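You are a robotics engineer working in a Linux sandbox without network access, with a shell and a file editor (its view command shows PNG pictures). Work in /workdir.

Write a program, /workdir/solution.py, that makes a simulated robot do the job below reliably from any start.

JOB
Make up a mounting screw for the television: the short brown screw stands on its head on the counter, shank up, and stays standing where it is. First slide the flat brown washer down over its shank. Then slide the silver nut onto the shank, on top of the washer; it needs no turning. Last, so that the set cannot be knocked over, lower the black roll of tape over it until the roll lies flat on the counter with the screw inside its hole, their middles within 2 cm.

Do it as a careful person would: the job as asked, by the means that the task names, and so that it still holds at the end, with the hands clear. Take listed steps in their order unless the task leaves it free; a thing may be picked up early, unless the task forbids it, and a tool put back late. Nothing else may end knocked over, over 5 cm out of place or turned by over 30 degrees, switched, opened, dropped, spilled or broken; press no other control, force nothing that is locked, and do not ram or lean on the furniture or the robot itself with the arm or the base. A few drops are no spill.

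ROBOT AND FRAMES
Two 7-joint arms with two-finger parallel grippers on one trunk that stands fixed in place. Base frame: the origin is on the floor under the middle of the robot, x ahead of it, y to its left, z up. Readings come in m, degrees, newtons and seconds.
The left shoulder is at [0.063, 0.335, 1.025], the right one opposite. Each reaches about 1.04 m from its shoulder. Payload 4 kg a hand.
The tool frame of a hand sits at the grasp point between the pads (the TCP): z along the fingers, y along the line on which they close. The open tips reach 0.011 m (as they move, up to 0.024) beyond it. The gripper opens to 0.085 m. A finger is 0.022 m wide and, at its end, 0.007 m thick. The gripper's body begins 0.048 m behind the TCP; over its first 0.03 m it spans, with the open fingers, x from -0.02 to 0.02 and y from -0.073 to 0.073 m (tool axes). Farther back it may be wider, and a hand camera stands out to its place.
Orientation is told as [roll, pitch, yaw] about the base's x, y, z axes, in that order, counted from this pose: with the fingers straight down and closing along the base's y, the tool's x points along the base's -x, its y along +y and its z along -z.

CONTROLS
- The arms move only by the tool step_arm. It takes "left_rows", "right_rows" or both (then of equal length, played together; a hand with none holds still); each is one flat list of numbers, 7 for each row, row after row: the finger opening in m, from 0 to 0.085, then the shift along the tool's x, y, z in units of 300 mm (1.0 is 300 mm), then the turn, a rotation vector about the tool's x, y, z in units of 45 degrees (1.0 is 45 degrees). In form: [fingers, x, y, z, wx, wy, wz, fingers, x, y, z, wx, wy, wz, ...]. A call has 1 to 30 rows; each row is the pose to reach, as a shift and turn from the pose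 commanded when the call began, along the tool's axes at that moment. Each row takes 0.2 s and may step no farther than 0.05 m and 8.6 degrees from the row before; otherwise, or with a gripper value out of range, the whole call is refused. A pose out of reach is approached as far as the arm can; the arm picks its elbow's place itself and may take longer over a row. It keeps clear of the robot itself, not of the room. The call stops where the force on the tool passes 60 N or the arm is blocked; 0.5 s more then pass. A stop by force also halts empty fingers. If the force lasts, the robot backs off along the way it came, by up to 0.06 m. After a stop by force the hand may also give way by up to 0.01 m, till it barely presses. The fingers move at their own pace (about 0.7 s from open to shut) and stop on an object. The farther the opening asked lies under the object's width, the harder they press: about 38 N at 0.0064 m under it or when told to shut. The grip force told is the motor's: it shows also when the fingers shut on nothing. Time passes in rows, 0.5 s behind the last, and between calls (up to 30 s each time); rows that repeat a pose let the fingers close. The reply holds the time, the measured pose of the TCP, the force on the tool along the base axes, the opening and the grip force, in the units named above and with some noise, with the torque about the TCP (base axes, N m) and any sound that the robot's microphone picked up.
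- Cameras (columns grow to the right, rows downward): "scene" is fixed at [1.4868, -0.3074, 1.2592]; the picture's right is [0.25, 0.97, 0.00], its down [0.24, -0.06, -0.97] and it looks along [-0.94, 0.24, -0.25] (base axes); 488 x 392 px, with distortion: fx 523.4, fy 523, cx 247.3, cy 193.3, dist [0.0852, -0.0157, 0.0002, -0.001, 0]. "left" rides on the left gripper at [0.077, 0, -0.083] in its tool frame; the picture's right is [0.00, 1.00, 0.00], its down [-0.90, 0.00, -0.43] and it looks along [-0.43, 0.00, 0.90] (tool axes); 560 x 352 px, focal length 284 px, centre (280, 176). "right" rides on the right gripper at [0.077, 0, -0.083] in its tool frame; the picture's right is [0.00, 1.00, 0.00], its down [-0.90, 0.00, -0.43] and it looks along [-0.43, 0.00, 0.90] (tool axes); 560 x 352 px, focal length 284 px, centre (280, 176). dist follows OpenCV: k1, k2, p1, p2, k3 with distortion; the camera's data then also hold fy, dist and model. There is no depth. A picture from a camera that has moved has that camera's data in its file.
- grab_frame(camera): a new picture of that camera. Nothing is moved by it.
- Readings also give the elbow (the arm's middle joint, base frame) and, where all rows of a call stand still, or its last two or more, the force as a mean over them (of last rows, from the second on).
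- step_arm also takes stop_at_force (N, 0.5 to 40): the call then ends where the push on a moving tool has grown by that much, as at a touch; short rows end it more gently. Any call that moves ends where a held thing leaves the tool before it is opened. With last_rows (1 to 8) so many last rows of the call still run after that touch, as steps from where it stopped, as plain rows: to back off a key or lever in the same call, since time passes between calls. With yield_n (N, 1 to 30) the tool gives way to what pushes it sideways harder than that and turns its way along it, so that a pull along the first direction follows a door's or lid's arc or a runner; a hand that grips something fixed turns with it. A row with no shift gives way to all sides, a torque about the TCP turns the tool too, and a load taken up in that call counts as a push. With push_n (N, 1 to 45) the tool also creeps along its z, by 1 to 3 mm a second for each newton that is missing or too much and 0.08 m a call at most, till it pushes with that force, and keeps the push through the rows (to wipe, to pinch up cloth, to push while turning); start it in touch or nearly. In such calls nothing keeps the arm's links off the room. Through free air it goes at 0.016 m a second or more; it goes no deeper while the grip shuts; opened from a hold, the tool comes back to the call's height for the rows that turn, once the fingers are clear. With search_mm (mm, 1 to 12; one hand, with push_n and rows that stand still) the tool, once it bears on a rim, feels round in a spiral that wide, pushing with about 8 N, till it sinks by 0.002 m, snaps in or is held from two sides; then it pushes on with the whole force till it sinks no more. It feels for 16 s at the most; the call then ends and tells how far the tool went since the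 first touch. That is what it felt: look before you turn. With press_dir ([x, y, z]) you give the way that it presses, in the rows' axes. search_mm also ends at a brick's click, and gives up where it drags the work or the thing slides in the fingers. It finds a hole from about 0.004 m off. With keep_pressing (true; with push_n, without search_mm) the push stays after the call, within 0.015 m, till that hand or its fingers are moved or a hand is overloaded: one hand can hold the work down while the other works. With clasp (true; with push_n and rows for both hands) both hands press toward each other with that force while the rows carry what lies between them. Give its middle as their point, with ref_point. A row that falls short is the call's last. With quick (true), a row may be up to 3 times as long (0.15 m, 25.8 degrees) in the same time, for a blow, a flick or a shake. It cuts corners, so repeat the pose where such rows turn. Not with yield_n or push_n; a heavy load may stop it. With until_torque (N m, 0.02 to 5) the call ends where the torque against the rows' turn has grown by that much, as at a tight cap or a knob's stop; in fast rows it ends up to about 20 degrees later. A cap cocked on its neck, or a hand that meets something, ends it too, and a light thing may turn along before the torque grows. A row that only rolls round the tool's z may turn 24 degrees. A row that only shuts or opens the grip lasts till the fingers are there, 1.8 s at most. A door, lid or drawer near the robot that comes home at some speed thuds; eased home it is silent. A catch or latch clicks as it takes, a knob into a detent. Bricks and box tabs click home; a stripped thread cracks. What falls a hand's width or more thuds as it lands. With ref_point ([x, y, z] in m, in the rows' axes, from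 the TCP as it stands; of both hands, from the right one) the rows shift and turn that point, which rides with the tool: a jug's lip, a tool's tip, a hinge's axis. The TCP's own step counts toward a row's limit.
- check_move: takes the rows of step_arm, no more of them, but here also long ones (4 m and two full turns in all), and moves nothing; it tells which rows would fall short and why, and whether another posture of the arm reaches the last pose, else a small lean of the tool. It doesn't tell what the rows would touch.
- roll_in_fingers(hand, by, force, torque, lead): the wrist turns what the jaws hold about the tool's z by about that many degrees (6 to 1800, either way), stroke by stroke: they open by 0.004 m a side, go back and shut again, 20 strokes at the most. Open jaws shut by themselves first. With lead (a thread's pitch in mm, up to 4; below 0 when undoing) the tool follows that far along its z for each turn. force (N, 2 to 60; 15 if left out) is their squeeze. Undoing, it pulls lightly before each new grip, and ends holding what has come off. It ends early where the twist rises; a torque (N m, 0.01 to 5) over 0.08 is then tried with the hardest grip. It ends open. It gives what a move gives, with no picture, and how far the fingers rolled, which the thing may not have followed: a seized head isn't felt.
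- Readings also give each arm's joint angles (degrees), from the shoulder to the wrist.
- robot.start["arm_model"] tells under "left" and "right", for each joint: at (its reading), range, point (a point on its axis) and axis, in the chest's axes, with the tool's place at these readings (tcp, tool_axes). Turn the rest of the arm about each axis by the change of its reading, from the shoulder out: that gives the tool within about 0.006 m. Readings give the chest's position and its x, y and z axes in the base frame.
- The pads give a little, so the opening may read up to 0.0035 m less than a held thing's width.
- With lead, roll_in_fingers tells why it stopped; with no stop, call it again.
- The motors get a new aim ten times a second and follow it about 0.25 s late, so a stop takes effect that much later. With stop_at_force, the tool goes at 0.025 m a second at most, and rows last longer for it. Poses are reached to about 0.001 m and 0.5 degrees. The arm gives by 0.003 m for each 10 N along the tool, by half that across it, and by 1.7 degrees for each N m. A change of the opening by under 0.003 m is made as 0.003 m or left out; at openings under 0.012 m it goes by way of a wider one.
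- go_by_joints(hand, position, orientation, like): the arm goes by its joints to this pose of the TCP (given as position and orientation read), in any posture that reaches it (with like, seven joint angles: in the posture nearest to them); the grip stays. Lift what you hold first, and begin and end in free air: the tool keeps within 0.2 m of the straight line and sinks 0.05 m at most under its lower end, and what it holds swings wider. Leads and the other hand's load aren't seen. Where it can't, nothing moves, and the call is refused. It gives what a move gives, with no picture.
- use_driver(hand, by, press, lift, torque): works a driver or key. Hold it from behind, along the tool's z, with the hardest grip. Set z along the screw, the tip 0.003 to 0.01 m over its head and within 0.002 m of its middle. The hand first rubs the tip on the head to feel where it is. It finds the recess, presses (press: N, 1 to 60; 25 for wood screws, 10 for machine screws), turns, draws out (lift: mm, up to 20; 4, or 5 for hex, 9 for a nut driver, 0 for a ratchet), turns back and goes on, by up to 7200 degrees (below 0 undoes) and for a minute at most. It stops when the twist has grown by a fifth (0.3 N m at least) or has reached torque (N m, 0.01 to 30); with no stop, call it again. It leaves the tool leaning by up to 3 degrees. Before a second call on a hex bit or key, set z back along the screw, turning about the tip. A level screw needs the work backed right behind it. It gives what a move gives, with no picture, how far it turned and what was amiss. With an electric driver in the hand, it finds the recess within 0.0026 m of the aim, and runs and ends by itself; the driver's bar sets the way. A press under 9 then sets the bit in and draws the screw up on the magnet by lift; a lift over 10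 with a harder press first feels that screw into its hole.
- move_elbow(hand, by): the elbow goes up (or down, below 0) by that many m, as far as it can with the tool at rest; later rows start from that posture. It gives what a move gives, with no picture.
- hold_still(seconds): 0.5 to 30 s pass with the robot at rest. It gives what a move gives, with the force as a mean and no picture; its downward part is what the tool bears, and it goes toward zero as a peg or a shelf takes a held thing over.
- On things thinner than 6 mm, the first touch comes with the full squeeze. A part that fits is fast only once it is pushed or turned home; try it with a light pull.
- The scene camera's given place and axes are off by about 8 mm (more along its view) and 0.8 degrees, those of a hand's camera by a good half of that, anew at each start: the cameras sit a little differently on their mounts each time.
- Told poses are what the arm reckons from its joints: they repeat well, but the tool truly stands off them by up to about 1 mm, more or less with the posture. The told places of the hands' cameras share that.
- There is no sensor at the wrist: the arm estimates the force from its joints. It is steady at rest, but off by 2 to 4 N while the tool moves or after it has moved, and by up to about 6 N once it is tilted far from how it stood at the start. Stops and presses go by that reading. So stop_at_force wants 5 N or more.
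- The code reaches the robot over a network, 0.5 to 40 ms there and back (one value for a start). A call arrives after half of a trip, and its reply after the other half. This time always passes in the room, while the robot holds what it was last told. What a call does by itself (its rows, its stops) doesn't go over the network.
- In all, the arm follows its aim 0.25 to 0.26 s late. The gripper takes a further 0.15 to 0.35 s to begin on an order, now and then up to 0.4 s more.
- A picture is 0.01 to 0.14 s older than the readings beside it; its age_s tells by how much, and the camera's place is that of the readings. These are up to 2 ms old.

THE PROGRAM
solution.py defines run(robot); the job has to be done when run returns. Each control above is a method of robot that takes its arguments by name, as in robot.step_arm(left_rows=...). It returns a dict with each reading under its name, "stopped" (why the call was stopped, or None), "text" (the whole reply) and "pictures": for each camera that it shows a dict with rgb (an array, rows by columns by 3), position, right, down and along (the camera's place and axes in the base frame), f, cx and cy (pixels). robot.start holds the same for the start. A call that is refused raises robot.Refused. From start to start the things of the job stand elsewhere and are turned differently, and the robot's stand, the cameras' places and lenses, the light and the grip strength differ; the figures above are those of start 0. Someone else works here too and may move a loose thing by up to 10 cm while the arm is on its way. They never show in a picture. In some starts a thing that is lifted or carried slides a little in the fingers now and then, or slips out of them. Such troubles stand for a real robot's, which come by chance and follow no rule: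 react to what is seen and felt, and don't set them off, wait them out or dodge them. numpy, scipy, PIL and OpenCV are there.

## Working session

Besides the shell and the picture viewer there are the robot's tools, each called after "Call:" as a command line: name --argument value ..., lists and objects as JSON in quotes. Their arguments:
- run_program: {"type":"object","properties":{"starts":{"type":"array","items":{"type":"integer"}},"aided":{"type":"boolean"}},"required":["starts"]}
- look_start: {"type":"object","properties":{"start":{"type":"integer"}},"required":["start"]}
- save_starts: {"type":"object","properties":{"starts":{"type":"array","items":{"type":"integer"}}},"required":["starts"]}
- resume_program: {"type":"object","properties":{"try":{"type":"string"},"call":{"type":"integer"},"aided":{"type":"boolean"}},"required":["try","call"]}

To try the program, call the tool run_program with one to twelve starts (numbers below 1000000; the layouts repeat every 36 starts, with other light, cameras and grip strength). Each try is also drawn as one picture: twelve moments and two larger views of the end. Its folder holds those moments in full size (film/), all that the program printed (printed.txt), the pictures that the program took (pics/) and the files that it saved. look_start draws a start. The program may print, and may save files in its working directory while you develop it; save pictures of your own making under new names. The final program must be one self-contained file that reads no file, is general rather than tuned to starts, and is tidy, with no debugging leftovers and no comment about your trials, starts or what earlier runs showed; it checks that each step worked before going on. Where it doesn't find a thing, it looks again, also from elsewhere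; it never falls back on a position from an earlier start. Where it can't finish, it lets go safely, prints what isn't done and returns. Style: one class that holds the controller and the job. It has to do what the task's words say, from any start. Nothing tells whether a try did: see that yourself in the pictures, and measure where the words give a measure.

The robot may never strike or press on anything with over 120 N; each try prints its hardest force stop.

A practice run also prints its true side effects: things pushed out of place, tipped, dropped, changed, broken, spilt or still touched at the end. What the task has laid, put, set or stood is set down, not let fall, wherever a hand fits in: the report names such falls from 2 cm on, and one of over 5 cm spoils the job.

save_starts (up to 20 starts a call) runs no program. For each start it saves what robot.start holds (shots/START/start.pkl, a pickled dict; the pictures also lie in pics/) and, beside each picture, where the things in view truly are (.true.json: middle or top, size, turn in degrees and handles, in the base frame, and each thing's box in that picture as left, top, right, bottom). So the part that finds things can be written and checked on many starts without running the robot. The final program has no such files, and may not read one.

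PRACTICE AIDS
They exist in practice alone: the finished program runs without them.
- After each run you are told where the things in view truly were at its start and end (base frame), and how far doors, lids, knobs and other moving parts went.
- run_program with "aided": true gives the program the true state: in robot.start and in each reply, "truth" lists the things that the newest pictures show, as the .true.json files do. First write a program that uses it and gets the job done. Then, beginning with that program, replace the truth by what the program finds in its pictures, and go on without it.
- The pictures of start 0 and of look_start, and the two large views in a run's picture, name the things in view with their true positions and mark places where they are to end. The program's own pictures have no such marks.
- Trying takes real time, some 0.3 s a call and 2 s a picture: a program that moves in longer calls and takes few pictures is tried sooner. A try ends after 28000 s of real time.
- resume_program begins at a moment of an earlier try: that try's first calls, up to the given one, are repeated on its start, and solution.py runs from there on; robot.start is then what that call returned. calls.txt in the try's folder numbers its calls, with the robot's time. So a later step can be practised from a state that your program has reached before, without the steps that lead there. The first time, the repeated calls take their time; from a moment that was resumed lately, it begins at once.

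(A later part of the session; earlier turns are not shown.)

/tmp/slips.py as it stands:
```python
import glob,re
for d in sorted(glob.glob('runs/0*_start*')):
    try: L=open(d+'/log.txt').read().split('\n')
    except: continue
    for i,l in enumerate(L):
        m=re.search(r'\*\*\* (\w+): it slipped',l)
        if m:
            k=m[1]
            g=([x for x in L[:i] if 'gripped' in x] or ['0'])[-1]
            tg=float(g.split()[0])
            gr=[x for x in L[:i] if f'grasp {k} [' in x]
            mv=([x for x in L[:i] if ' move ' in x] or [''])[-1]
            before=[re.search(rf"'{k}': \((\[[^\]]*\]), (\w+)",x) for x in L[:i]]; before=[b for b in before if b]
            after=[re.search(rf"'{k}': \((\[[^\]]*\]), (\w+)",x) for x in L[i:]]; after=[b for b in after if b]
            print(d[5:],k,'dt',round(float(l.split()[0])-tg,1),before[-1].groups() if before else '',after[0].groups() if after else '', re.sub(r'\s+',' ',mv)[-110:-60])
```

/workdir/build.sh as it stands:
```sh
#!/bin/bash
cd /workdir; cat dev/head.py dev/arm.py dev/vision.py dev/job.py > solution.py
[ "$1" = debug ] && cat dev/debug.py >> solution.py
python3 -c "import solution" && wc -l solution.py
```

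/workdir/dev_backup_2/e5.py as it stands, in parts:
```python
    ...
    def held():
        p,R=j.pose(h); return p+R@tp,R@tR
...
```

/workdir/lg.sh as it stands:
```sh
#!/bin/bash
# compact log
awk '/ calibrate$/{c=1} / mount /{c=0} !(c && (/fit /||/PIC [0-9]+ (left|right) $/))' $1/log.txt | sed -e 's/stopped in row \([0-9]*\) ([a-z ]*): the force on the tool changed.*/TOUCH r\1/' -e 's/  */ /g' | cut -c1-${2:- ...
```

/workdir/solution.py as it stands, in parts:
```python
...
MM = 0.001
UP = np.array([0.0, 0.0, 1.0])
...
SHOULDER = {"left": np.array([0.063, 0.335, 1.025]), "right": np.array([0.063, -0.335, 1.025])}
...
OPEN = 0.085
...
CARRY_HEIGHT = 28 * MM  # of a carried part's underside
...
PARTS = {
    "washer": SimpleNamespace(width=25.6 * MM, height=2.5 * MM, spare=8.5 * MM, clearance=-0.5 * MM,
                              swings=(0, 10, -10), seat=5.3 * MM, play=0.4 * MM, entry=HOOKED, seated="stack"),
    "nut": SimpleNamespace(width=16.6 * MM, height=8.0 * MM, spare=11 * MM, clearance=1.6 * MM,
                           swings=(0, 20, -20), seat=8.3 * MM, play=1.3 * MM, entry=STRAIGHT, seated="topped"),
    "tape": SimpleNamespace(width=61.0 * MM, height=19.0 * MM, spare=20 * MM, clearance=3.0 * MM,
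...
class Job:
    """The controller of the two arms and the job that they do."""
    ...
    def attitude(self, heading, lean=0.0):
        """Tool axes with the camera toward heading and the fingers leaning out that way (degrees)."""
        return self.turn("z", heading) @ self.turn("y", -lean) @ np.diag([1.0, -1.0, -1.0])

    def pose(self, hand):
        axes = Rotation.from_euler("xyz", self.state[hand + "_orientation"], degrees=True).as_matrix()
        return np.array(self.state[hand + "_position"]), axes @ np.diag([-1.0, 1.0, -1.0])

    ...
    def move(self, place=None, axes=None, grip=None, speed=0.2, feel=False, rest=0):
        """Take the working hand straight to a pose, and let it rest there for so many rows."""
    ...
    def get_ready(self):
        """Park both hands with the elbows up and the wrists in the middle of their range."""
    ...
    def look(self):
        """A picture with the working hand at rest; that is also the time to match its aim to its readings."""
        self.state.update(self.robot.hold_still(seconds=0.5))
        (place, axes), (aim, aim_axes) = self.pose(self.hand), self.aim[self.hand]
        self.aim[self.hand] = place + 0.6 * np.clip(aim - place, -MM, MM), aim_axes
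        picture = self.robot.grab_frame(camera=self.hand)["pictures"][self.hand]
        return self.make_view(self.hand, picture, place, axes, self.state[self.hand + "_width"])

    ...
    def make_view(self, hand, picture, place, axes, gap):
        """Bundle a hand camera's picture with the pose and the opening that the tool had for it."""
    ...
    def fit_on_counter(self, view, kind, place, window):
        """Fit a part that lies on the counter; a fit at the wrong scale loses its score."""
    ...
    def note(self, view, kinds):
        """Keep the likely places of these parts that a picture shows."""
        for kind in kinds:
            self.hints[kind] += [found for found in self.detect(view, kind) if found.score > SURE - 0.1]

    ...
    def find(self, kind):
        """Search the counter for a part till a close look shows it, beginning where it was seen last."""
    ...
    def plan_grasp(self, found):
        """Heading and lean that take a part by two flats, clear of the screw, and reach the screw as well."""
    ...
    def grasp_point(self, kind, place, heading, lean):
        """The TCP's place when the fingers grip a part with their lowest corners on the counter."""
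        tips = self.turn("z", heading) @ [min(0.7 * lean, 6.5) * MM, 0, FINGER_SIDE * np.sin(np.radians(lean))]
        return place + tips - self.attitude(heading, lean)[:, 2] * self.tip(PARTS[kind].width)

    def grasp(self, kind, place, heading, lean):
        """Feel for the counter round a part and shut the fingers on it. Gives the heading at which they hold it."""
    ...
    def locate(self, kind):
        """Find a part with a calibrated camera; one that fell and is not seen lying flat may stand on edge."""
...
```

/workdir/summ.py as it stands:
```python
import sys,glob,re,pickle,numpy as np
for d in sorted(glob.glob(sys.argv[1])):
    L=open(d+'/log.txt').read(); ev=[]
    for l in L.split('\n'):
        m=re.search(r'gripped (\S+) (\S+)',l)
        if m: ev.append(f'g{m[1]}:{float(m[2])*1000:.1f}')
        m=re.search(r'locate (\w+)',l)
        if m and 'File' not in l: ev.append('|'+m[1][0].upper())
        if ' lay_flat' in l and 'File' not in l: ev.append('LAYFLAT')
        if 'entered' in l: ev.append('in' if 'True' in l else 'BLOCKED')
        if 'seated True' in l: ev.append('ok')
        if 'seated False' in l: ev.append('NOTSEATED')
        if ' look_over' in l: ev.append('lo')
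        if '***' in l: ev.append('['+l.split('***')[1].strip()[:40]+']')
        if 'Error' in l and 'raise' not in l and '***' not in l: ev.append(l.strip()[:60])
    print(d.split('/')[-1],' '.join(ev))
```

```bash
cd /workdir; python3 /tmp/slips.py | grep -e ^025 -e ^026; python3 summ.py 'runs/026_*' | sed 's/\[Done.*//'; ./lg.sh runs/026_start103 | grep -v -e " fit " -e "hints" -e "park" -e "PIC [0-9]* [a-z]* $" -e "look_over" -e calibrate -e mount -e put_back| awk '/locate nut/{c=1} /locate tape/{c=0} c' | head -50
```

```text
025_start17 washer dt 3.7 ('[0.572, -0.097, 0.902]', '0') ('[0.487, -0.215, 0.901]', '0') , -0.7, 1.0] 0.0152 stopped in row 4 (right hand):
025_start7 tape dt 4.6 ('[0.824, -0.314, 0.909]', '0') ('[0.635, -0.182, 0.909]', '0')  -0.6, -0.2] 0.0572 stopped in row 9 (right hand):
026_start100 washer dt 6.4 ('[0.565, -0.051, 0.929]', '0') ('[0.577, -0.053, 0.905]', '17') 1, 0.4, -0.3] 0.022 stopped in row 4 (left hand): 
026_start100 tape dt 4.0 ('[0.652, -0.249, 0.91]', '0') ('[0.571, -0.126, 0.909]', '0') , 0.6, -1.0] 0.0573 stopped in row 5 (right hand):
026_start101 nut dt 4.4 ('[0.53, -0.249, 0.904]', '0') ('[0.499, 0.002, 0.904]', '0') , -1.6, 0.6] 0.0129 stopped in row 9 (right hand):
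026_start103 nut dt 4.0 ('[0.639, -0.241, 0.904]', '0') ('[0.638, -0.229, 0.904]', '180')  -1.4, -1.5] 0.0129 stopped in row 4 (right hand):
026_start103 nut dt 4.0 ('[0.638, -0.229, 0.904]', '180') ('[0.59, -0.049, 0.908]', '90')  -0.5, -0.5] 0.0129 stopped in row 8 (right hand):
026_start108 washer dt 3.8 ('[0.606, 0.117, 0.902]', '0') ('[0.457, 0.193, 0.901]', '180') 1.8, 1.3, 0.7] 0.02 stopped in row 4 (left hand): 
026_start100 |W g0:25.7 [washer: it slipped out of the fingers] NOTSEATED LAYFLAT |W lo g0:25.7 in ok |N g0:16.4 in ok |T g0:60.1 [tape: it slipped out of the fingers] NOTSEATED |T lo g0:60.1 in ok ok 
026_start101 |W g10:25.5 in ok |N g0:15.9 [nut: it slipped out of the fingers] |N lo g0:16.3 in ok |T lo lo lo lo g0:61.4 in ok ok 
026_start102 |W g-10:25.6 in ok |N g0:16.4 in ok |T lo lo lo lo g0:61.6 in ok ok 
026_start103 |W g-10:26.4 in ok |N g0:15.9 [nut: it slipped out of the fingers] |N lo g0:16.5 [nut: it slipped out of the fingers] |N lo lo lo lo lo lo lo lo lo lo lo lo lo lo LAYFLAT [nut: it had to be laid flat] |N lo g0:16.5 in ok |T g0:62.1 in ok ok 
026_start104 |W g-10:25.5 in ok |N g0:15.9 in ok |T lo lo lo lo g0:61.2 in ok ok 
026_start105 |W g0:25.6 in ok |N g0:16.0 in ok |T lo lo lo g0:62.0 in ok ok 
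026_start106 |W g0:25.6 in ok |N lo lo lo g0:16.4 in ok |T lo lo lo lo g0:60.1 in ok ok 
026_start107 |W g10:25.7 in ok |N g0:16.4 in ok |T g0:61.2 in ok ok 
026_start108 |W g0:25.6 [washer: it slipped out of the fingers] NOTSEATED |W lo g-10:25.6 in ok |N g0:16.0 in ok |T g0:60.8 in ok ok 
026_start109 |W g-10:26.1 in ok |N lo g0:16.5 in ok |T g0:62.1 in ok ok 
026_start110 |W g-10:25.6 in ok |N g0:16.3 in ok |T lo lo lo g0:60.8 in ok ok 
026_start111 |W [washer: it is no longer where it was] |W lo g10:25.5 in ok |N g0:15.9 in ok |T g0:62.2 in ok ok 
 97.1 locate nut
 97.1 find nut
 100.4 inspect nut [ 0.65 -0.24 0.9 ]
 108.4 move [-3.16 0.77 -1.8 ] [1.5, -1.7, -1.4] 0.0852 
 131.9 inspect nut [ 0.64 -0.24 0.9 ]
 135.3 move [2.15 0.9 1.9 ] [-0.4, 0.2, -1.1] 0.0852 
 136.3 pick
 136.3 grasp right [-7.17 16. ]
 138.8 grasp nut [ 0.64 -0.24 0.9 ]
 140.4 move [0.12 0.12 0.22] [0.5, 0.1, 0.8] 0.0273 
 142.2 move [0.52 0.12 8.02] [0.3, 1.1, 1.1] 0.0273 TOUCH r7
 145.0 gripped 0 0.0159 [0.5, 1.0, -1.1]
 146.0 held [-7.65 -0.19 27.14] tilt [0. 0.] w 0.0159 18.2
 147.9 thread
 147.9 take_aim
 149.0 move [ 96.02 -365.9 -1.8 ] [1.3, -1.4, -1.5] 0.0129 stopped in row 4 (right hand): the held thing left the tool; the commanded pose is now the
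 149.0 *** nut: it slipped out of the fingers
 149.0 release nut
 151.4 locate nut
 151.4 find nut
 154.0 PIC 27 right {'nut': ([0.638, -0.229, 0.904], 180)}
 154.0 inspect nut [ 0.64 -0.23 0.9 ]
 156.6 pick
 156.6 grasp right [ 4.34 16. ]
 159.2 grasp nut [ 0.64 -0.23 0.9 ]
 160.7 move [0.25 0.18 0.22] [0.5, 0.3, 1.9] 0.0273 
 162.6 move [-0.25 0.58 8.22] [1.2, -0.6, 2.2] 0.0273 TOUCH r7
 165.4 gripped 0 0.0165 [0.9, -0.1, 0.6]
 166.4 held [-8.09 -0.17 26.6 ] tilt [0. 0.] w 0.0165 17.3
 167.5 thread
 167.5 take_aim
 169.4 move [ 57.4 -214.35 0. ] [1.3, -0.5, -0.5] 0.0129 stopped in row 8 (right hand): the held thing left the tool; the commanded pose is now the
 169.4 *** nut: it slipped out of the fingers
 169.4 release nut
 171.9 locate nut
 171.9 find nut
 174.5 PIC 31 right {'nut': ([0.59, -0.049, 0.908], 90)}
 184.6 move [0.59 1.95 2.2 ] [0.4, -0.9, 0.3] 0.0852 
 249.3 find_standing nut [0.57 0.02 0.9 ]
 275.3 find_fallen nut [ 0.59 -0.05 0.9 ]
 293.8 fallen tipped 0.76 [ 60.4 -303.91 8.26] tilt 90 dir -1
 293.8 lay_flat nut
 303.8 move [-0.17 0.37 -0.11] [0.4, -1.3, 0.0] 0.03 
 312.1 move [ 0.14 -0.86 13.82] [2.9, -2.1, 1.7] 0.0168 TOUCH r9
 312.1 release nut
 314.9 *** nut: it had to be laid flat
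 314.9 release nut
 316.4 locate nut
 316.4 find nut
 319.3 PIC 51 left {'nut': ([0.582, -0.045, 0.904], 180)}
```

```bash
cd /workdir; cat > dev/exp8.py <<'EOF'

# practice only: how hard do the fingers press on the nut, by the opening asked
def run(robot):
    j=Job(robot)
    for hand in SHOULDER:
        j.note(j.make_view(hand, robot.start["pictures"][hand], *j.pose(hand), OPEN), ["screw", *PARTS])
    j.get_ready(); j.find("screw"); found=j.locate("nut"); part=PARTS["nut"]
    heading, lean = j.plan_grasp(found)
    j.move(j.grasp_point("nut", found.place, heading, lean) + CARRY_HEIGHT * UP, j.attitude(heading, lean), grip=part.width + part.spare, rest=2)
    found = j.fit_on_counter(j.look(), "nut", found.place, 6 * MM)
    j.grasp("nut", found.place, heading, lean)
    out=[]
    for ask in (17.2,16.9,16.6,16.3,16.0,15.7,15.4,15.0,14.5,14.0,13.0):
        j.move(grip=21*MM,rest=3); j.move(grip=ask*MM,rest=4)
        out.append(f"{ask}:{j.state[j.hand+'_width']*1000:.1f}/{j.state[j.hand+'_grasp_force']}")
    print(' '.join(out)); out=[]
    for ask in (16.3,16.0,15.7):
        j.move(grip=11*MM,rest=3); j.move(grip=ask*MM,rest=4)
        out.append(f"{ask}:{j.state[j.hand+'_width']*1000:.1f}/{j.state[j.hand+'_grasp_force']}")
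    print('relaxing',' '.join(out))
EOF
./build.sh; cat dev/exp8.py >> solution.py; python3 -c "import solution"; for s in 100 101 102 103 104 105 106 107 108 109 110 111; do echo -n "$s: "; grep -h " held \[" runs/026_start$s/log.txt | sed 's/.* w //' | awk '{printf "%s ",$2}'; echo; done
```

```text
912 solution.py
100: 17.7 18.0 17.8 18.0 20.4 20.4 19.4 18.7 18.6 
101: 19.9 19.5 19.2 19.9 19.4 19.6 18.8 
102: 18.9 18.4 19.2 19.6 19.0 19.3 
103: 17.9 17.9 18.2 17.3 19.1 19.4 17.7 18.0 
104: 16.7 17.0 17.7 17.9 17.0 17.3 
105: 5.9 5.9 5.4 5.7 19.0 18.9 
106: 16.3 16.6 16.5 16.7 17.2 17.0 
107: 19.4 18.5 19.1 19.6 18.5 18.5 
108: 19.2 19.1 19.3 19.7 19.2 18.8 18.6 
109: 18.7 18.6 20.9 20.8 19.4 19.8 
110: 20.7 20.8 20.8 20.0 17.3 16.6 
111: 17.0 17.5 18.1 18.3 20.2 20.6 
```

Call:
run_program --starts '[110,13]' --aided true

```text
start 110: the program ran to its end; ended at 124 s after 75 calls; force stops 0; side effects: nut is still touched; picture: runs/027_start110/film.png
truly, at the start (base frame, m): tube washer middle [0.411, 0.263, 0.901], turned 173.0 degrees; tube screw middle [0.481, 0.197, 0.911], turned -90.0 degrees; nut middle [0.444, -0.028, 0.904], turned -172.0 degrees; insulating tape middle [0.807, -0.236, 0.909], turned -132.0 degrees; counter front strip top [0.51, 0.025, 0.9], turned -90.0 degrees
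truly, at the end (base frame, m): tube washer middle [0.411, 0.263, 0.901], turned 173.0 degrees; tube screw middle [0.481, 0.197, 0.911], turned -90.0 degrees; nut middle [0.444, -0.028, 0.904], turned -172.0 degrees; insulating tape middle [0.807, -0.236, 0.909], turned -132.0 degrees; counter front strip top [0.51, 0.025, 0.9], turned -90.0 degrees; lid middle [0.59, -0.605, 1.11], turned -90.0 degrees; enamel mug middle [0.47, -0.605, 0.94], turned 180.0 degrees; water bottle middle [0.59, -0.605, 1.006], turned -90.0 degrees
17.2:17.6/0.1 16.9:16.3/0.1 16.6:16.3/0.1 16.3:16.3/0.1 16.0:16.0/2.0 15.7:16.0/0.3 15.4:16.0/4.0 15.0:16.0/21.1 14.5:16.0/16.3 14.0:16.0/17.0 13.0:16.0/21.2
relaxing 16.3:16.3/0.0 16.0:16.3/0.0 15.7:16.0/3.0

start 13: the program ran to its end; ended at 148 s after 76 calls; force stops 0; side effects: nut is still touched; picture: runs/027_start13/film.png
truly, at the start (base frame, m): tube washer middle [0.588, 0.073, 0.901], turned -72.0 degrees; tube screw middle [0.524, 0.238, 0.911], turned -90.0 degrees; nut middle [0.468, -0.357, 0.904], turned -79.0 degrees; insulating tape middle [0.723, -0.12, 0.909], turned -149.0 degrees; counter front strip top [0.51, 0.025, 0.9], turned -90.0 degrees
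truly, at the end (base frame, m): tube washer middle [0.588, 0.073, 0.901], turned -72.0 degrees; tube screw middle [0.524, 0.238, 0.911], turned -90.0 degrees; nut middle [0.468, -0.357, 0.904], turned -80.0 degrees; insulating tape middle [0.723, -0.12, 0.909], turned -149.0 degrees; counter front strip top [0.51, 0.025, 0.9], turned -90.0 degrees; enamel mug middle [0.47, -0.605, 0.94], turned -180.0 degrees; water bottle middle [0.59, -0.605, 1.006], turned -90.0 degrees; lid middle [0.59, -0.605, 1.11], turned -90.0 degrees; steel parts dish middle [0.75, -0.55, 0.921], turned -90.0 degrees; stove kettle middle [0.495, -0.755, 1.012], turned 180.0 degrees; kettle lid middle [0.478, -0.755, 1.037], turned 180.0 degrees
17.2:16.8/0.1 16.9:16.8/0.1 16.6:16.8/0.0 16.3:16.1/0.1 16.0:16.1/0.1 15.7:16.1/0.0 15.4:16.1/1.4 15.0:16.1/2.0 14.5:16.1/3.9 14.0:16.1/3.6 13.0:16.1/6.2
relaxing 16.3:16.3/0.1 16.0:16.1/1.8 15.7:16.1/0.9
```

```bash
cd /workdir; cat > dev/exp9.py <<'EOF'

# practice only: carry the nut with a light grip
_grips=Job.grips
def grips(self,kind):
    if kind=='nut' and self.grip[self.hand]>15*MM: return self.state[self.hand+'_width']>15.5*MM
    return _grips(self,kind)
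Job.grips=grips
_hold=Job.hold_as
def hold_as(self,found):
    first=not hasattr(self.held,'place'); _hold(self,found)
    if first and self.held.kind=='nut':
        w=self.state[self.hand+'_width']; out=[]; held,self.held=self.held,None
        for under in (.6,.8,.5,.7,.9,1.2,1.6):
            self.move(grip=w-5*MM,rest=2); self.move(grip=w-under*MM,rest=3)
            f=self.state[self.hand+'_grasp_force']; out.append(f"{under}:{f}")
            if 1.5<f<9: break
        self.held=held
        print('light',w,*out)
Job.hold_as=hold_as
_look=Job.look
def look(self):
    if self.held and self.held.kind=='nut' and self.grip[self.hand]>14*MM: self.move(grip=12*MM,rest=2)
    return _look(self)
Job.look=look
EOF
./build.sh debug; cat dev/exp9.py >> solution.py; python3 -c "import solution"
```

```text
982 solution.py
```

Call:
run_program --starts '[0,103,101,17,13,10]' --aided true

```text
start 0: the program ran to its end; ended at 281 s after 200 calls; force stops 0; side effects: none; picture: runs/028_start0/film.png
truly, at the start (base frame, m): tube washer middle [0.606, 0.117, 0.901], turned 55.0 degrees; tube screw middle [0.501, 0.189, 0.911], turned -90.0 degrees; nut middle [0.489, 0.061, 0.904], turned 131.0 degrees; insulating tape middle [0.743, -0.255, 0.909], turned -43.0 degrees; counter front strip top [0.56, 0.075, 0.9], turned -90.0 degrees
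truly, at the end (base frame, m): tube washer middle [0.502, 0.188, 0.908], turned -32.0 degrees; tube screw middle [0.502, 0.189, 0.911], turned -91.0 degrees; nut middle [0.503, 0.189, 0.913], turned 162.0 degrees; insulating tape middle [0.502, 0.188, 0.909], turned 1.0 degrees; counter front strip top [0.56, 0.075, 0.9], turned -90.0 degrees; enamel mug middle [0.52, -0.555, 0.94], turned -180.0 degrees
washer: it slipped out of the fingers
light 0.016 0.6:0.5 0.8:2.4
Done: washer and nut are on the screw, and the tape lies round it.

start 103: the program ran to its end; ended at 277 s after 197 calls; force stops 0; side effects: none; picture: runs/028_start103/film.png
truly, at the start (base frame, m): tube washer middle [0.603, 0.162, 0.901], turned -177.0 degrees; tube screw middle [0.529, 0.255, 0.911], turned -90.0 degrees; nut middle [0.639, -0.241, 0.904], turned 114.0 degrees; insulating tape middle [0.727, -0.271, 0.909], turned -84.0 degrees; counter front strip top [0.51, 0.075, 0.9], turned -90.0 degrees
truly, at the end (base frame, m): tube washer middle [0.53, 0.255, 0.908], turned -148.0 degrees; tube screw middle [0.53, 0.255, 0.911], turned -91.0 degrees; nut middle [0.53, 0.256, 0.913], turned 172.0 degrees; insulating tape middle [0.53, 0.256, 0.909], turned -32.0 degrees; counter front strip top [0.51, 0.075, 0.9], turned -90.0 degrees
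washer: it slipped out of the fingers
light 0.0159 0.6:2.2
Done: washer and nut are on the screw, and the tape lies round it.

start 101: the program ran to its end; ended at 440 s after 321 calls; force stops 0; side effects: none; picture: runs/028_start101/film.png
truly, at the start (base frame, m): tube washer middle [0.607, 0.05, 0.901], turned -126.0 degrees; tube screw middle [0.501, 0.22, 0.911], turned -90.0 degrees; nut middle [0.53, -0.249, 0.904], turned -61.0 degrees; insulating tape middle [0.844, -0.121, 0.909], turned -142.0 degrees; counter front strip top [0.51, 0.025, 0.9], turned -90.0 degrees
truly, at the end (base frame, m): tube washer middle [0.504, 0.219, 0.908], turned -28.0 degrees; tube screw middle [0.504, 0.219, 0.911], turned -90.0 degrees; nut middle [0.503, 0.218, 0.913], turned -8.0 degrees; insulating tape middle [0.505, 0.219, 0.909], turned -121.0 degrees; counter front strip top [0.51, 0.025, 0.9], turned -90.0 degrees; enamel mug middle [0.47, -0.605, 0.94], turned 180.0 degrees
washer: it slipped out of the fingers
washer: it slipped out of the fingers
light 0.0159 0.6:0.7 0.8:3.0
tape: it slipped out of the fingers
tape: it slipped out of the fingers
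Done: washer and nut are on the screw, and the tape lies round it.

start 17: the program ran to its end; ended at 183 s after 133 calls; force stops 0; side effects: none; picture: runs/028_start17/film.png
truly, at the start (base frame, m): tube washer middle [0.572, -0.096, 0.901], turned -87.0 degrees; tube screw middle [0.516, -0.208, 0.911], turned -90.0 degrees; nut middle [0.429, -0.173, 0.904], turned -116.0 degrees; insulating tape middle [0.869, -0.272, 0.909], turned 97.0 degrees; counter front strip top [0.56, 0.025, 0.9], turned -90.0 degrees; lid middle [0.64, -0.605, 1.11], turned -90.0 degrees; enamel mug middle [0.52, -0.605, 0.94], turned 180.0 degrees
truly, at the end (base frame, m): nut middle [0.517, -0.208, 0.913], turned -104.0 degrees; insulating tape middle [0.517, -0.207, 0.909], turned 112.0 degrees; counter front strip top [0.56, 0.025, 0.9], turned -90.0 degrees; enamel mug middle [0.52, -0.605, 0.94], turned 180.0 degrees; lid middle [0.64, -0.605, 1.11], turned -90.0 degrees; kettle lid middle [0.528, -0.755, 1.037], turned 180.0 degrees
light 0.0161 0.6:1.9
Done: washer and nut are on the screw, and the tape lies round it.

start 13: the program ran to its end; ended at 305 s after 208 calls; force stops 0; side effects: none; picture: runs/028_start13/film.png
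truly, at the start (base frame, m): tube washer middle [0.588, 0.073, 0.901], turned -72.0 degrees; tube screw middle [0.524, 0.238, 0.911], turned -90.0 degrees; nut middle [0.468, -0.357, 0.904], turned -79.0 degrees; insulating tape middle [0.723, -0.12, 0.909], turned -149.0 degrees; counter front strip top [0.51, 0.025, 0.9], turned -90.0 degrees
truly, at the end (base frame, m): tube washer middle [0.525, 0.238, 0.908], turned -54.0 degrees; tube screw middle [0.525, 0.238, 0.911], turned -89.0 degrees; nut middle [0.523, 0.238, 0.913], turned -9.0 degrees; insulating tape middle [0.524, 0.238, 0.909], turned -115.0 degrees; counter front strip top [0.51, 0.025, 0.9], turned -90.0 degrees; enamel mug middle [0.47, -0.605, 0.94], turned -180.0 degrees; lid middle [0.59, -0.605, 1.11], turned -90.0 degrees; water bottle middle [0.59, -0.605, 1.006], turned -90.0 degrees; kettle lid middle [0.478, -0.755, 1.037], turned 180.0 degrees
washer: it slipped out of the fingers
light 0.0161 0.6:1.1 0.8:2.8
tape: it slipped out of the fingers
Done: washer and nut are on the screw, and the tape lies round it.

start 10: the program ran to its end; ended at 211 s after 155 calls; force stops 0; side effects: none; picture: runs/028_start10/film.png
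truly, at the start (base frame, m): tube washer middle [0.459, 0.238, 0.901], turned 168.0 degrees; tube screw middle [0.432, 0.156, 0.911], turned -90.0 degrees; nut middle [0.436, -0.147, 0.904], turned 93.0 degrees; insulating tape middle [0.726, -0.098, 0.909], turned 10.0 degrees; counter front strip top [0.46, 0.025, 0.9], turned -90.0 degrees
truly, at the end (base frame, m): tube washer middle [0.433, 0.156, 0.908], turned 167.0 degrees; tube screw middle [0.433, 0.156, 0.911], turned -90.0 degrees; nut middle [0.433, 0.156, 0.913], turned 94.0 degrees; insulating tape middle [0.433, 0.156, 0.909], turned 40.0 degrees; counter front strip top [0.46, 0.025, 0.9], turned -90.0 degrees
light 0.0161 0.6:0.4 0.8:2.4
Done: washer and nut are on the screw, and the tape lies round it.
```

Call:
run_program --starts '[8,16,18,34,100,108,7,27]' --aided true

```text
start 8: the program ran to its end; ended at 272 s after 202 calls; force stops 0; side effects: none; picture: runs/029_start8/film.png
truly, at the start (base frame, m): tube washer middle [0.563, 0.309, 0.901], turned 15.0 degrees; tube screw middle [0.531, -0.06, 0.911], turned -90.0 degrees; nut middle [0.367, -0.145, 0.904], turned -5.0 degrees; insulating tape middle [0.713, -0.236, 0.909], turned 118.0 degrees; counter front strip top [0.46, 0.075, 0.9], turned -90.0 degrees
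truly, at the end (base frame, m): tube washer middle [0.532, -0.061, 0.908], turned 3.0 degrees; tube screw middle [0.532, -0.061, 0.911], turned -91.0 degrees; nut middle [0.532, -0.061, 0.913], turned 20.0 degrees; insulating tape middle [0.532, -0.06, 0.909], turned 142.0 degrees; counter front strip top [0.46, 0.075, 0.9], turned -90.0 degrees; lid middle [0.54, -0.555, 1.11], turned -90.0 degrees; water bottle middle [0.54, -0.555, 1.006], turned -90.0 degrees
washer: it slipped out of the fingers
light 0.016 0.6:1.8
tape: it slipped out of the fingers
Done: washer and nut are on the screw, and the tape lies round it.

start 16: the program ran to its end; ended at 262 s after 181 calls; force stops 0; side effects: none; picture: runs/029_start16/film.png
truly, at the start (base frame, m): tube washer middle [0.532, -0.092, 0.901], turned -64.0 degrees; tube screw middle [0.448, -0.218, 0.911], turned -90.0 degrees; nut middle [0.386, -0.222, 0.904], turned 6.0 degrees; insulating tape middle [0.844, -0.104, 0.909], turned 0.0 degrees; counter front strip top [0.51, 0.025, 0.9], turned -90.0 degrees; lid middle [0.59, -0.605, 1.11], turned -90.0 degrees; enamel mug middle [0.47, -0.605, 0.94], turned 180.0 degrees; water bottle middle [0.59, -0.605, 1.006], turned -90.0 degrees
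truly, at the end (base frame, m): tube washer middle [0.449, -0.217, 0.908], turned -42.0 degrees; tube screw middle [0.449, -0.217, 0.911], turned -90.0 degrees; nut middle [0.449, -0.217, 0.913], turned 17.0 degrees; insulating tape middle [0.449, -0.216, 0.909], turned 2.0 degrees; counter front strip top [0.51, 0.025, 0.9], turned -90.0 degrees; enamel mug middle [0.47, -0.605, 0.94], turned 180.0 degrees; lid middle [0.59, -0.605, 1.11], turned -90.0 degrees; water bottle middle [0.59, -0.605, 1.006], turned -90.0 degrees; kettle lid middle [0.478, -0.755, 1.037], turned 180.0 degrees
washer: it slipped out of the fingers
light 0.016 0.6:2.2
Done: washer and nut are on the screw, and the tape lies round it.

start 18: the program ran to its end; ended at 179 s after 130 calls; force stops 0; side effects: none; picture: runs/029_start18/film.png
truly, at the start (base frame, m): tube washer middle [0.633, 0.027, 0.901], turned -155.0 degrees; tube screw middle [0.569, -0.259, 0.911], turned -90.0 degrees; nut middle [0.605, -0.361, 0.904], turned -4.0 degrees; insulating tape middle [0.817, -0.308, 0.909], turned -79.0 degrees; counter front strip top [0.51, -0.025, 0.9], turned -90.0 degrees; cross-head screwdriver middle [0.876, 0.23, 0.913], turned 16.0 degrees; flat screwdriver middle [0.827, 0.337, 0.912], turned 32.0 degrees; black rag middle [0.904, 0.053, 0.91], its own corners [[0.748, 0.068, 0.903], [0.897, -0.096, 0.903], [1.063, 0.06, 0.901], [0.903, 0.104, 0.908]], 60% lying open; lid middle [0.59, -0.655, 1.11], turned -90.0 degrees
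truly, at the end (base frame, m): nut middle [0.57, -0.259, 0.913], turned 9.0 degrees; insulating tape middle [0.57, -0.259, 0.909], turned -72.0 degrees; counter front strip top [0.51, -0.025, 0.9], turned -90.0 degrees; enamel mug middle [0.47, -0.655, 0.94], turned 180.0 degrees; lid middle [0.59, -0.655, 1.11], turned -90.0 degrees; water bottle middle [0.59, -0.655, 1.006], turned -90.0 degrees
light 0.0159 0.6:2.4
Done: washer and nut are on the screw, and the tape lies round it.

start 34: the program ran to its end; ended at 322 s after 207 calls; force stops 0; side effects: none; picture: runs/029_start34/film.png
truly, at the start (base frame, m): tube washer middle [0.655, 0.059, 0.901], turned -133.0 degrees; tube screw middle [0.553, 0.162, 0.911], turned -90.0 degrees; nut middle [0.661, 0.003, 0.904], turned -128.0 degrees; insulating tape middle [0.927, -0.12, 0.909], turned 28.0 degrees; counter front strip top [0.56, 0.025, 0.9], turned -90.0 degrees
truly, at the end (base frame, m): tube washer middle [0.555, 0.162, 0.908], turned -127.0 degrees; tube screw middle [0.554, 0.162, 0.911], turned -90.0 degrees; nut middle [0.555, 0.162, 0.913], turned -140.0 degrees; insulating tape middle [0.554, 0.163, 0.909], turned 56.0 degrees; counter front strip top [0.56, 0.025, 0.9], turned -90.0 degrees
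light 0.0164 0.6:1.4 0.8:1.4 0.5:0.1 0.7:1.3 0.9:2.4
tape: it slipped out of the fingers
Done: washer and nut are on the screw, and the tape lies round it.

start 100: the program ran to its end; ended at 302 s after 208 calls; force stops 0; side effects: none; picture: runs/029_start100/film.png
truly, at the start (base frame, m): tube washer middle [0.496, 0.193, 0.901], turned 119.0 degrees; tube screw middle [0.588, -0.069, 0.911], turned -90.0 degrees; nut middle [0.458, -0.117, 0.904], turned -179.0 degrees; insulating tape middle [0.652, -0.249, 0.909], turned 53.0 degrees; counter front strip top [0.51, 0.025, 0.9], turned -90.0 degrees; lid middle [0.59, -0.605, 1.11], turned -90.0 degrees
truly, at the end (base frame, m): tube washer middle [0.589, -0.07, 0.908], turned 98.0 degrees; tube screw middle [0.589, -0.07, 0.911], turned -89.0 degrees; nut middle [0.589, -0.07, 0.913], turned -158.0 degrees; insulating tape middle [0.589, -0.07, 0.909], turned 76.0 degrees; counter front strip top [0.51, 0.025, 0.9], turned -90.0 degrees; enamel mug middle [0.47, -0.605, 0.94], turned 180.0 degrees; lid middle [0.59, -0.605, 1.11], turned -90.0 degrees; water bottle middle [0.59, -0.605, 1.006], turned -90.0 degrees
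washer: it slipped out of the fingers
light 0.0164 0.6:0.2 0.8:1.7
tape: it slipped out of the fingers
Done: washer and nut are on the screw, and the tape lies round it.

start 108: the program ran to its end; ended at 201 s after 148 calls; force stops 0; side effects: none; picture: runs/029_start108/film.png
truly, at the start (base frame, m): tube washer middle [0.606, 0.117, 0.901], turned 55.0 degrees; tube screw middle [0.501, 0.189, 0.911], turned -90.0 degrees; nut middle [0.489, 0.061, 0.904], turned 131.0 degrees; insulating tape middle [0.743, -0.255, 0.909], turned -43.0 degrees; counter front strip top [0.56, 0.075, 0.9], turned -90.0 degrees
truly, at the end (base frame, m): tube washer middle [0.501, 0.189, 0.908], turned 56.0 degrees; tube screw middle [0.502, 0.189, 0.911], turned -92.0 degrees; nut middle [0.502, 0.188, 0.913], turned 162.0 degrees; insulating tape middle [0.502, 0.189, 0.909], turned 0.0 degrees; counter front strip top [0.56, 0.075, 0.9], turned -90.0 degrees; enamel mug middle [0.52, -0.555, 0.94], turned -180.0 degrees; lid middle [0.64, -0.555, 1.11], turned -90.0 degrees; water bottle middle [0.64, -0.555, 1.006], turned -90.0 degrees; stove kettle middle [0.545, -0.705, 1.012], turned 180.0 degrees
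light 0.0163 0.6:2.6
Done: washer and nut are on the screw, and the tape lies round it.

start 7: the program ran to its end; ended at 222 s after 168 calls; force stops 0; side effects: none; picture: runs/029_start7/film.png
truly, at the start (base frame, m): tube washer middle [0.409, -0.074, 0.901], turned -69.0 degrees; tube screw middle [0.505, -0.042, 0.911], turned -90.0 degrees; nut middle [0.598, -0.124, 0.904], turned 146.0 degrees; insulating tape middle [0.823, -0.313, 0.909], turned 34.0 degrees; counter front strip top [0.51, -0.025, 0.9], turned -90.0 degrees
truly, at the end (base frame, m): tube washer middle [0.507, -0.041, 0.908], turned -74.0 degrees; tube screw middle [0.507, -0.041, 0.911], turned -92.0 degrees; nut middle [0.508, -0.041, 0.913], turned 154.0 degrees; insulating tape middle [0.507, -0.04, 0.909], turned 66.0 degrees; counter front strip top [0.51, -0.025, 0.9], turned -90.0 degrees; enamel mug middle [0.47, -0.655, 0.94], turned 180.0 degrees; lid middle [0.59, -0.655, 1.11], turned -90.0 degrees; water bottle middle [0.59, -0.655, 1.006], turned -90.0 degrees
light 0.0164 0.6:2.0
Done: washer and nut are on the screw, and the tape lies round it.

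start 27: the program ran to its end; ended at 234 s after 181 calls; force stops 0; side effects: none; picture: runs/029_start27/film.png
truly, at the start (base frame, m): tube washer middle [0.555, 0.251, 0.901], turned -31.0 degrees; tube screw middle [0.572, 0.171, 0.911], turned -90.0 degrees; nut middle [0.467, -0.234, 0.904], turned -141.0 degrees; insulating tape middle [0.821, -0.191, 0.909], turned 78.0 degrees; counter front strip top [0.51, 0.025, 0.9], turned -90.0 degrees
truly, at the end (base frame, m): tube washer middle [0.573, 0.17, 0.908], turned -35.0 degrees; tube screw middle [0.573, 0.17, 0.911], turned -89.0 degrees; nut middle [0.573, 0.17, 0.913], turned -78.0 degrees; insulating tape middle [0.573, 0.169, 0.909], turned 120.0 degrees; counter front strip top [0.51, 0.025, 0.9], turned -90.0 degrees; enamel mug middle [0.47, -0.605, 0.94], turned 180.0 degrees; lid middle [0.59, -0.605, 1.11], turned -90.0 degrees; water bottle middle [0.59, -0.605, 1.006], turned -90.0 degrees
light 0.016 0.6:3.4
tape: it slipped out of the fingers
Done: washer and nut are on the screw, and the tape lies round it.
```

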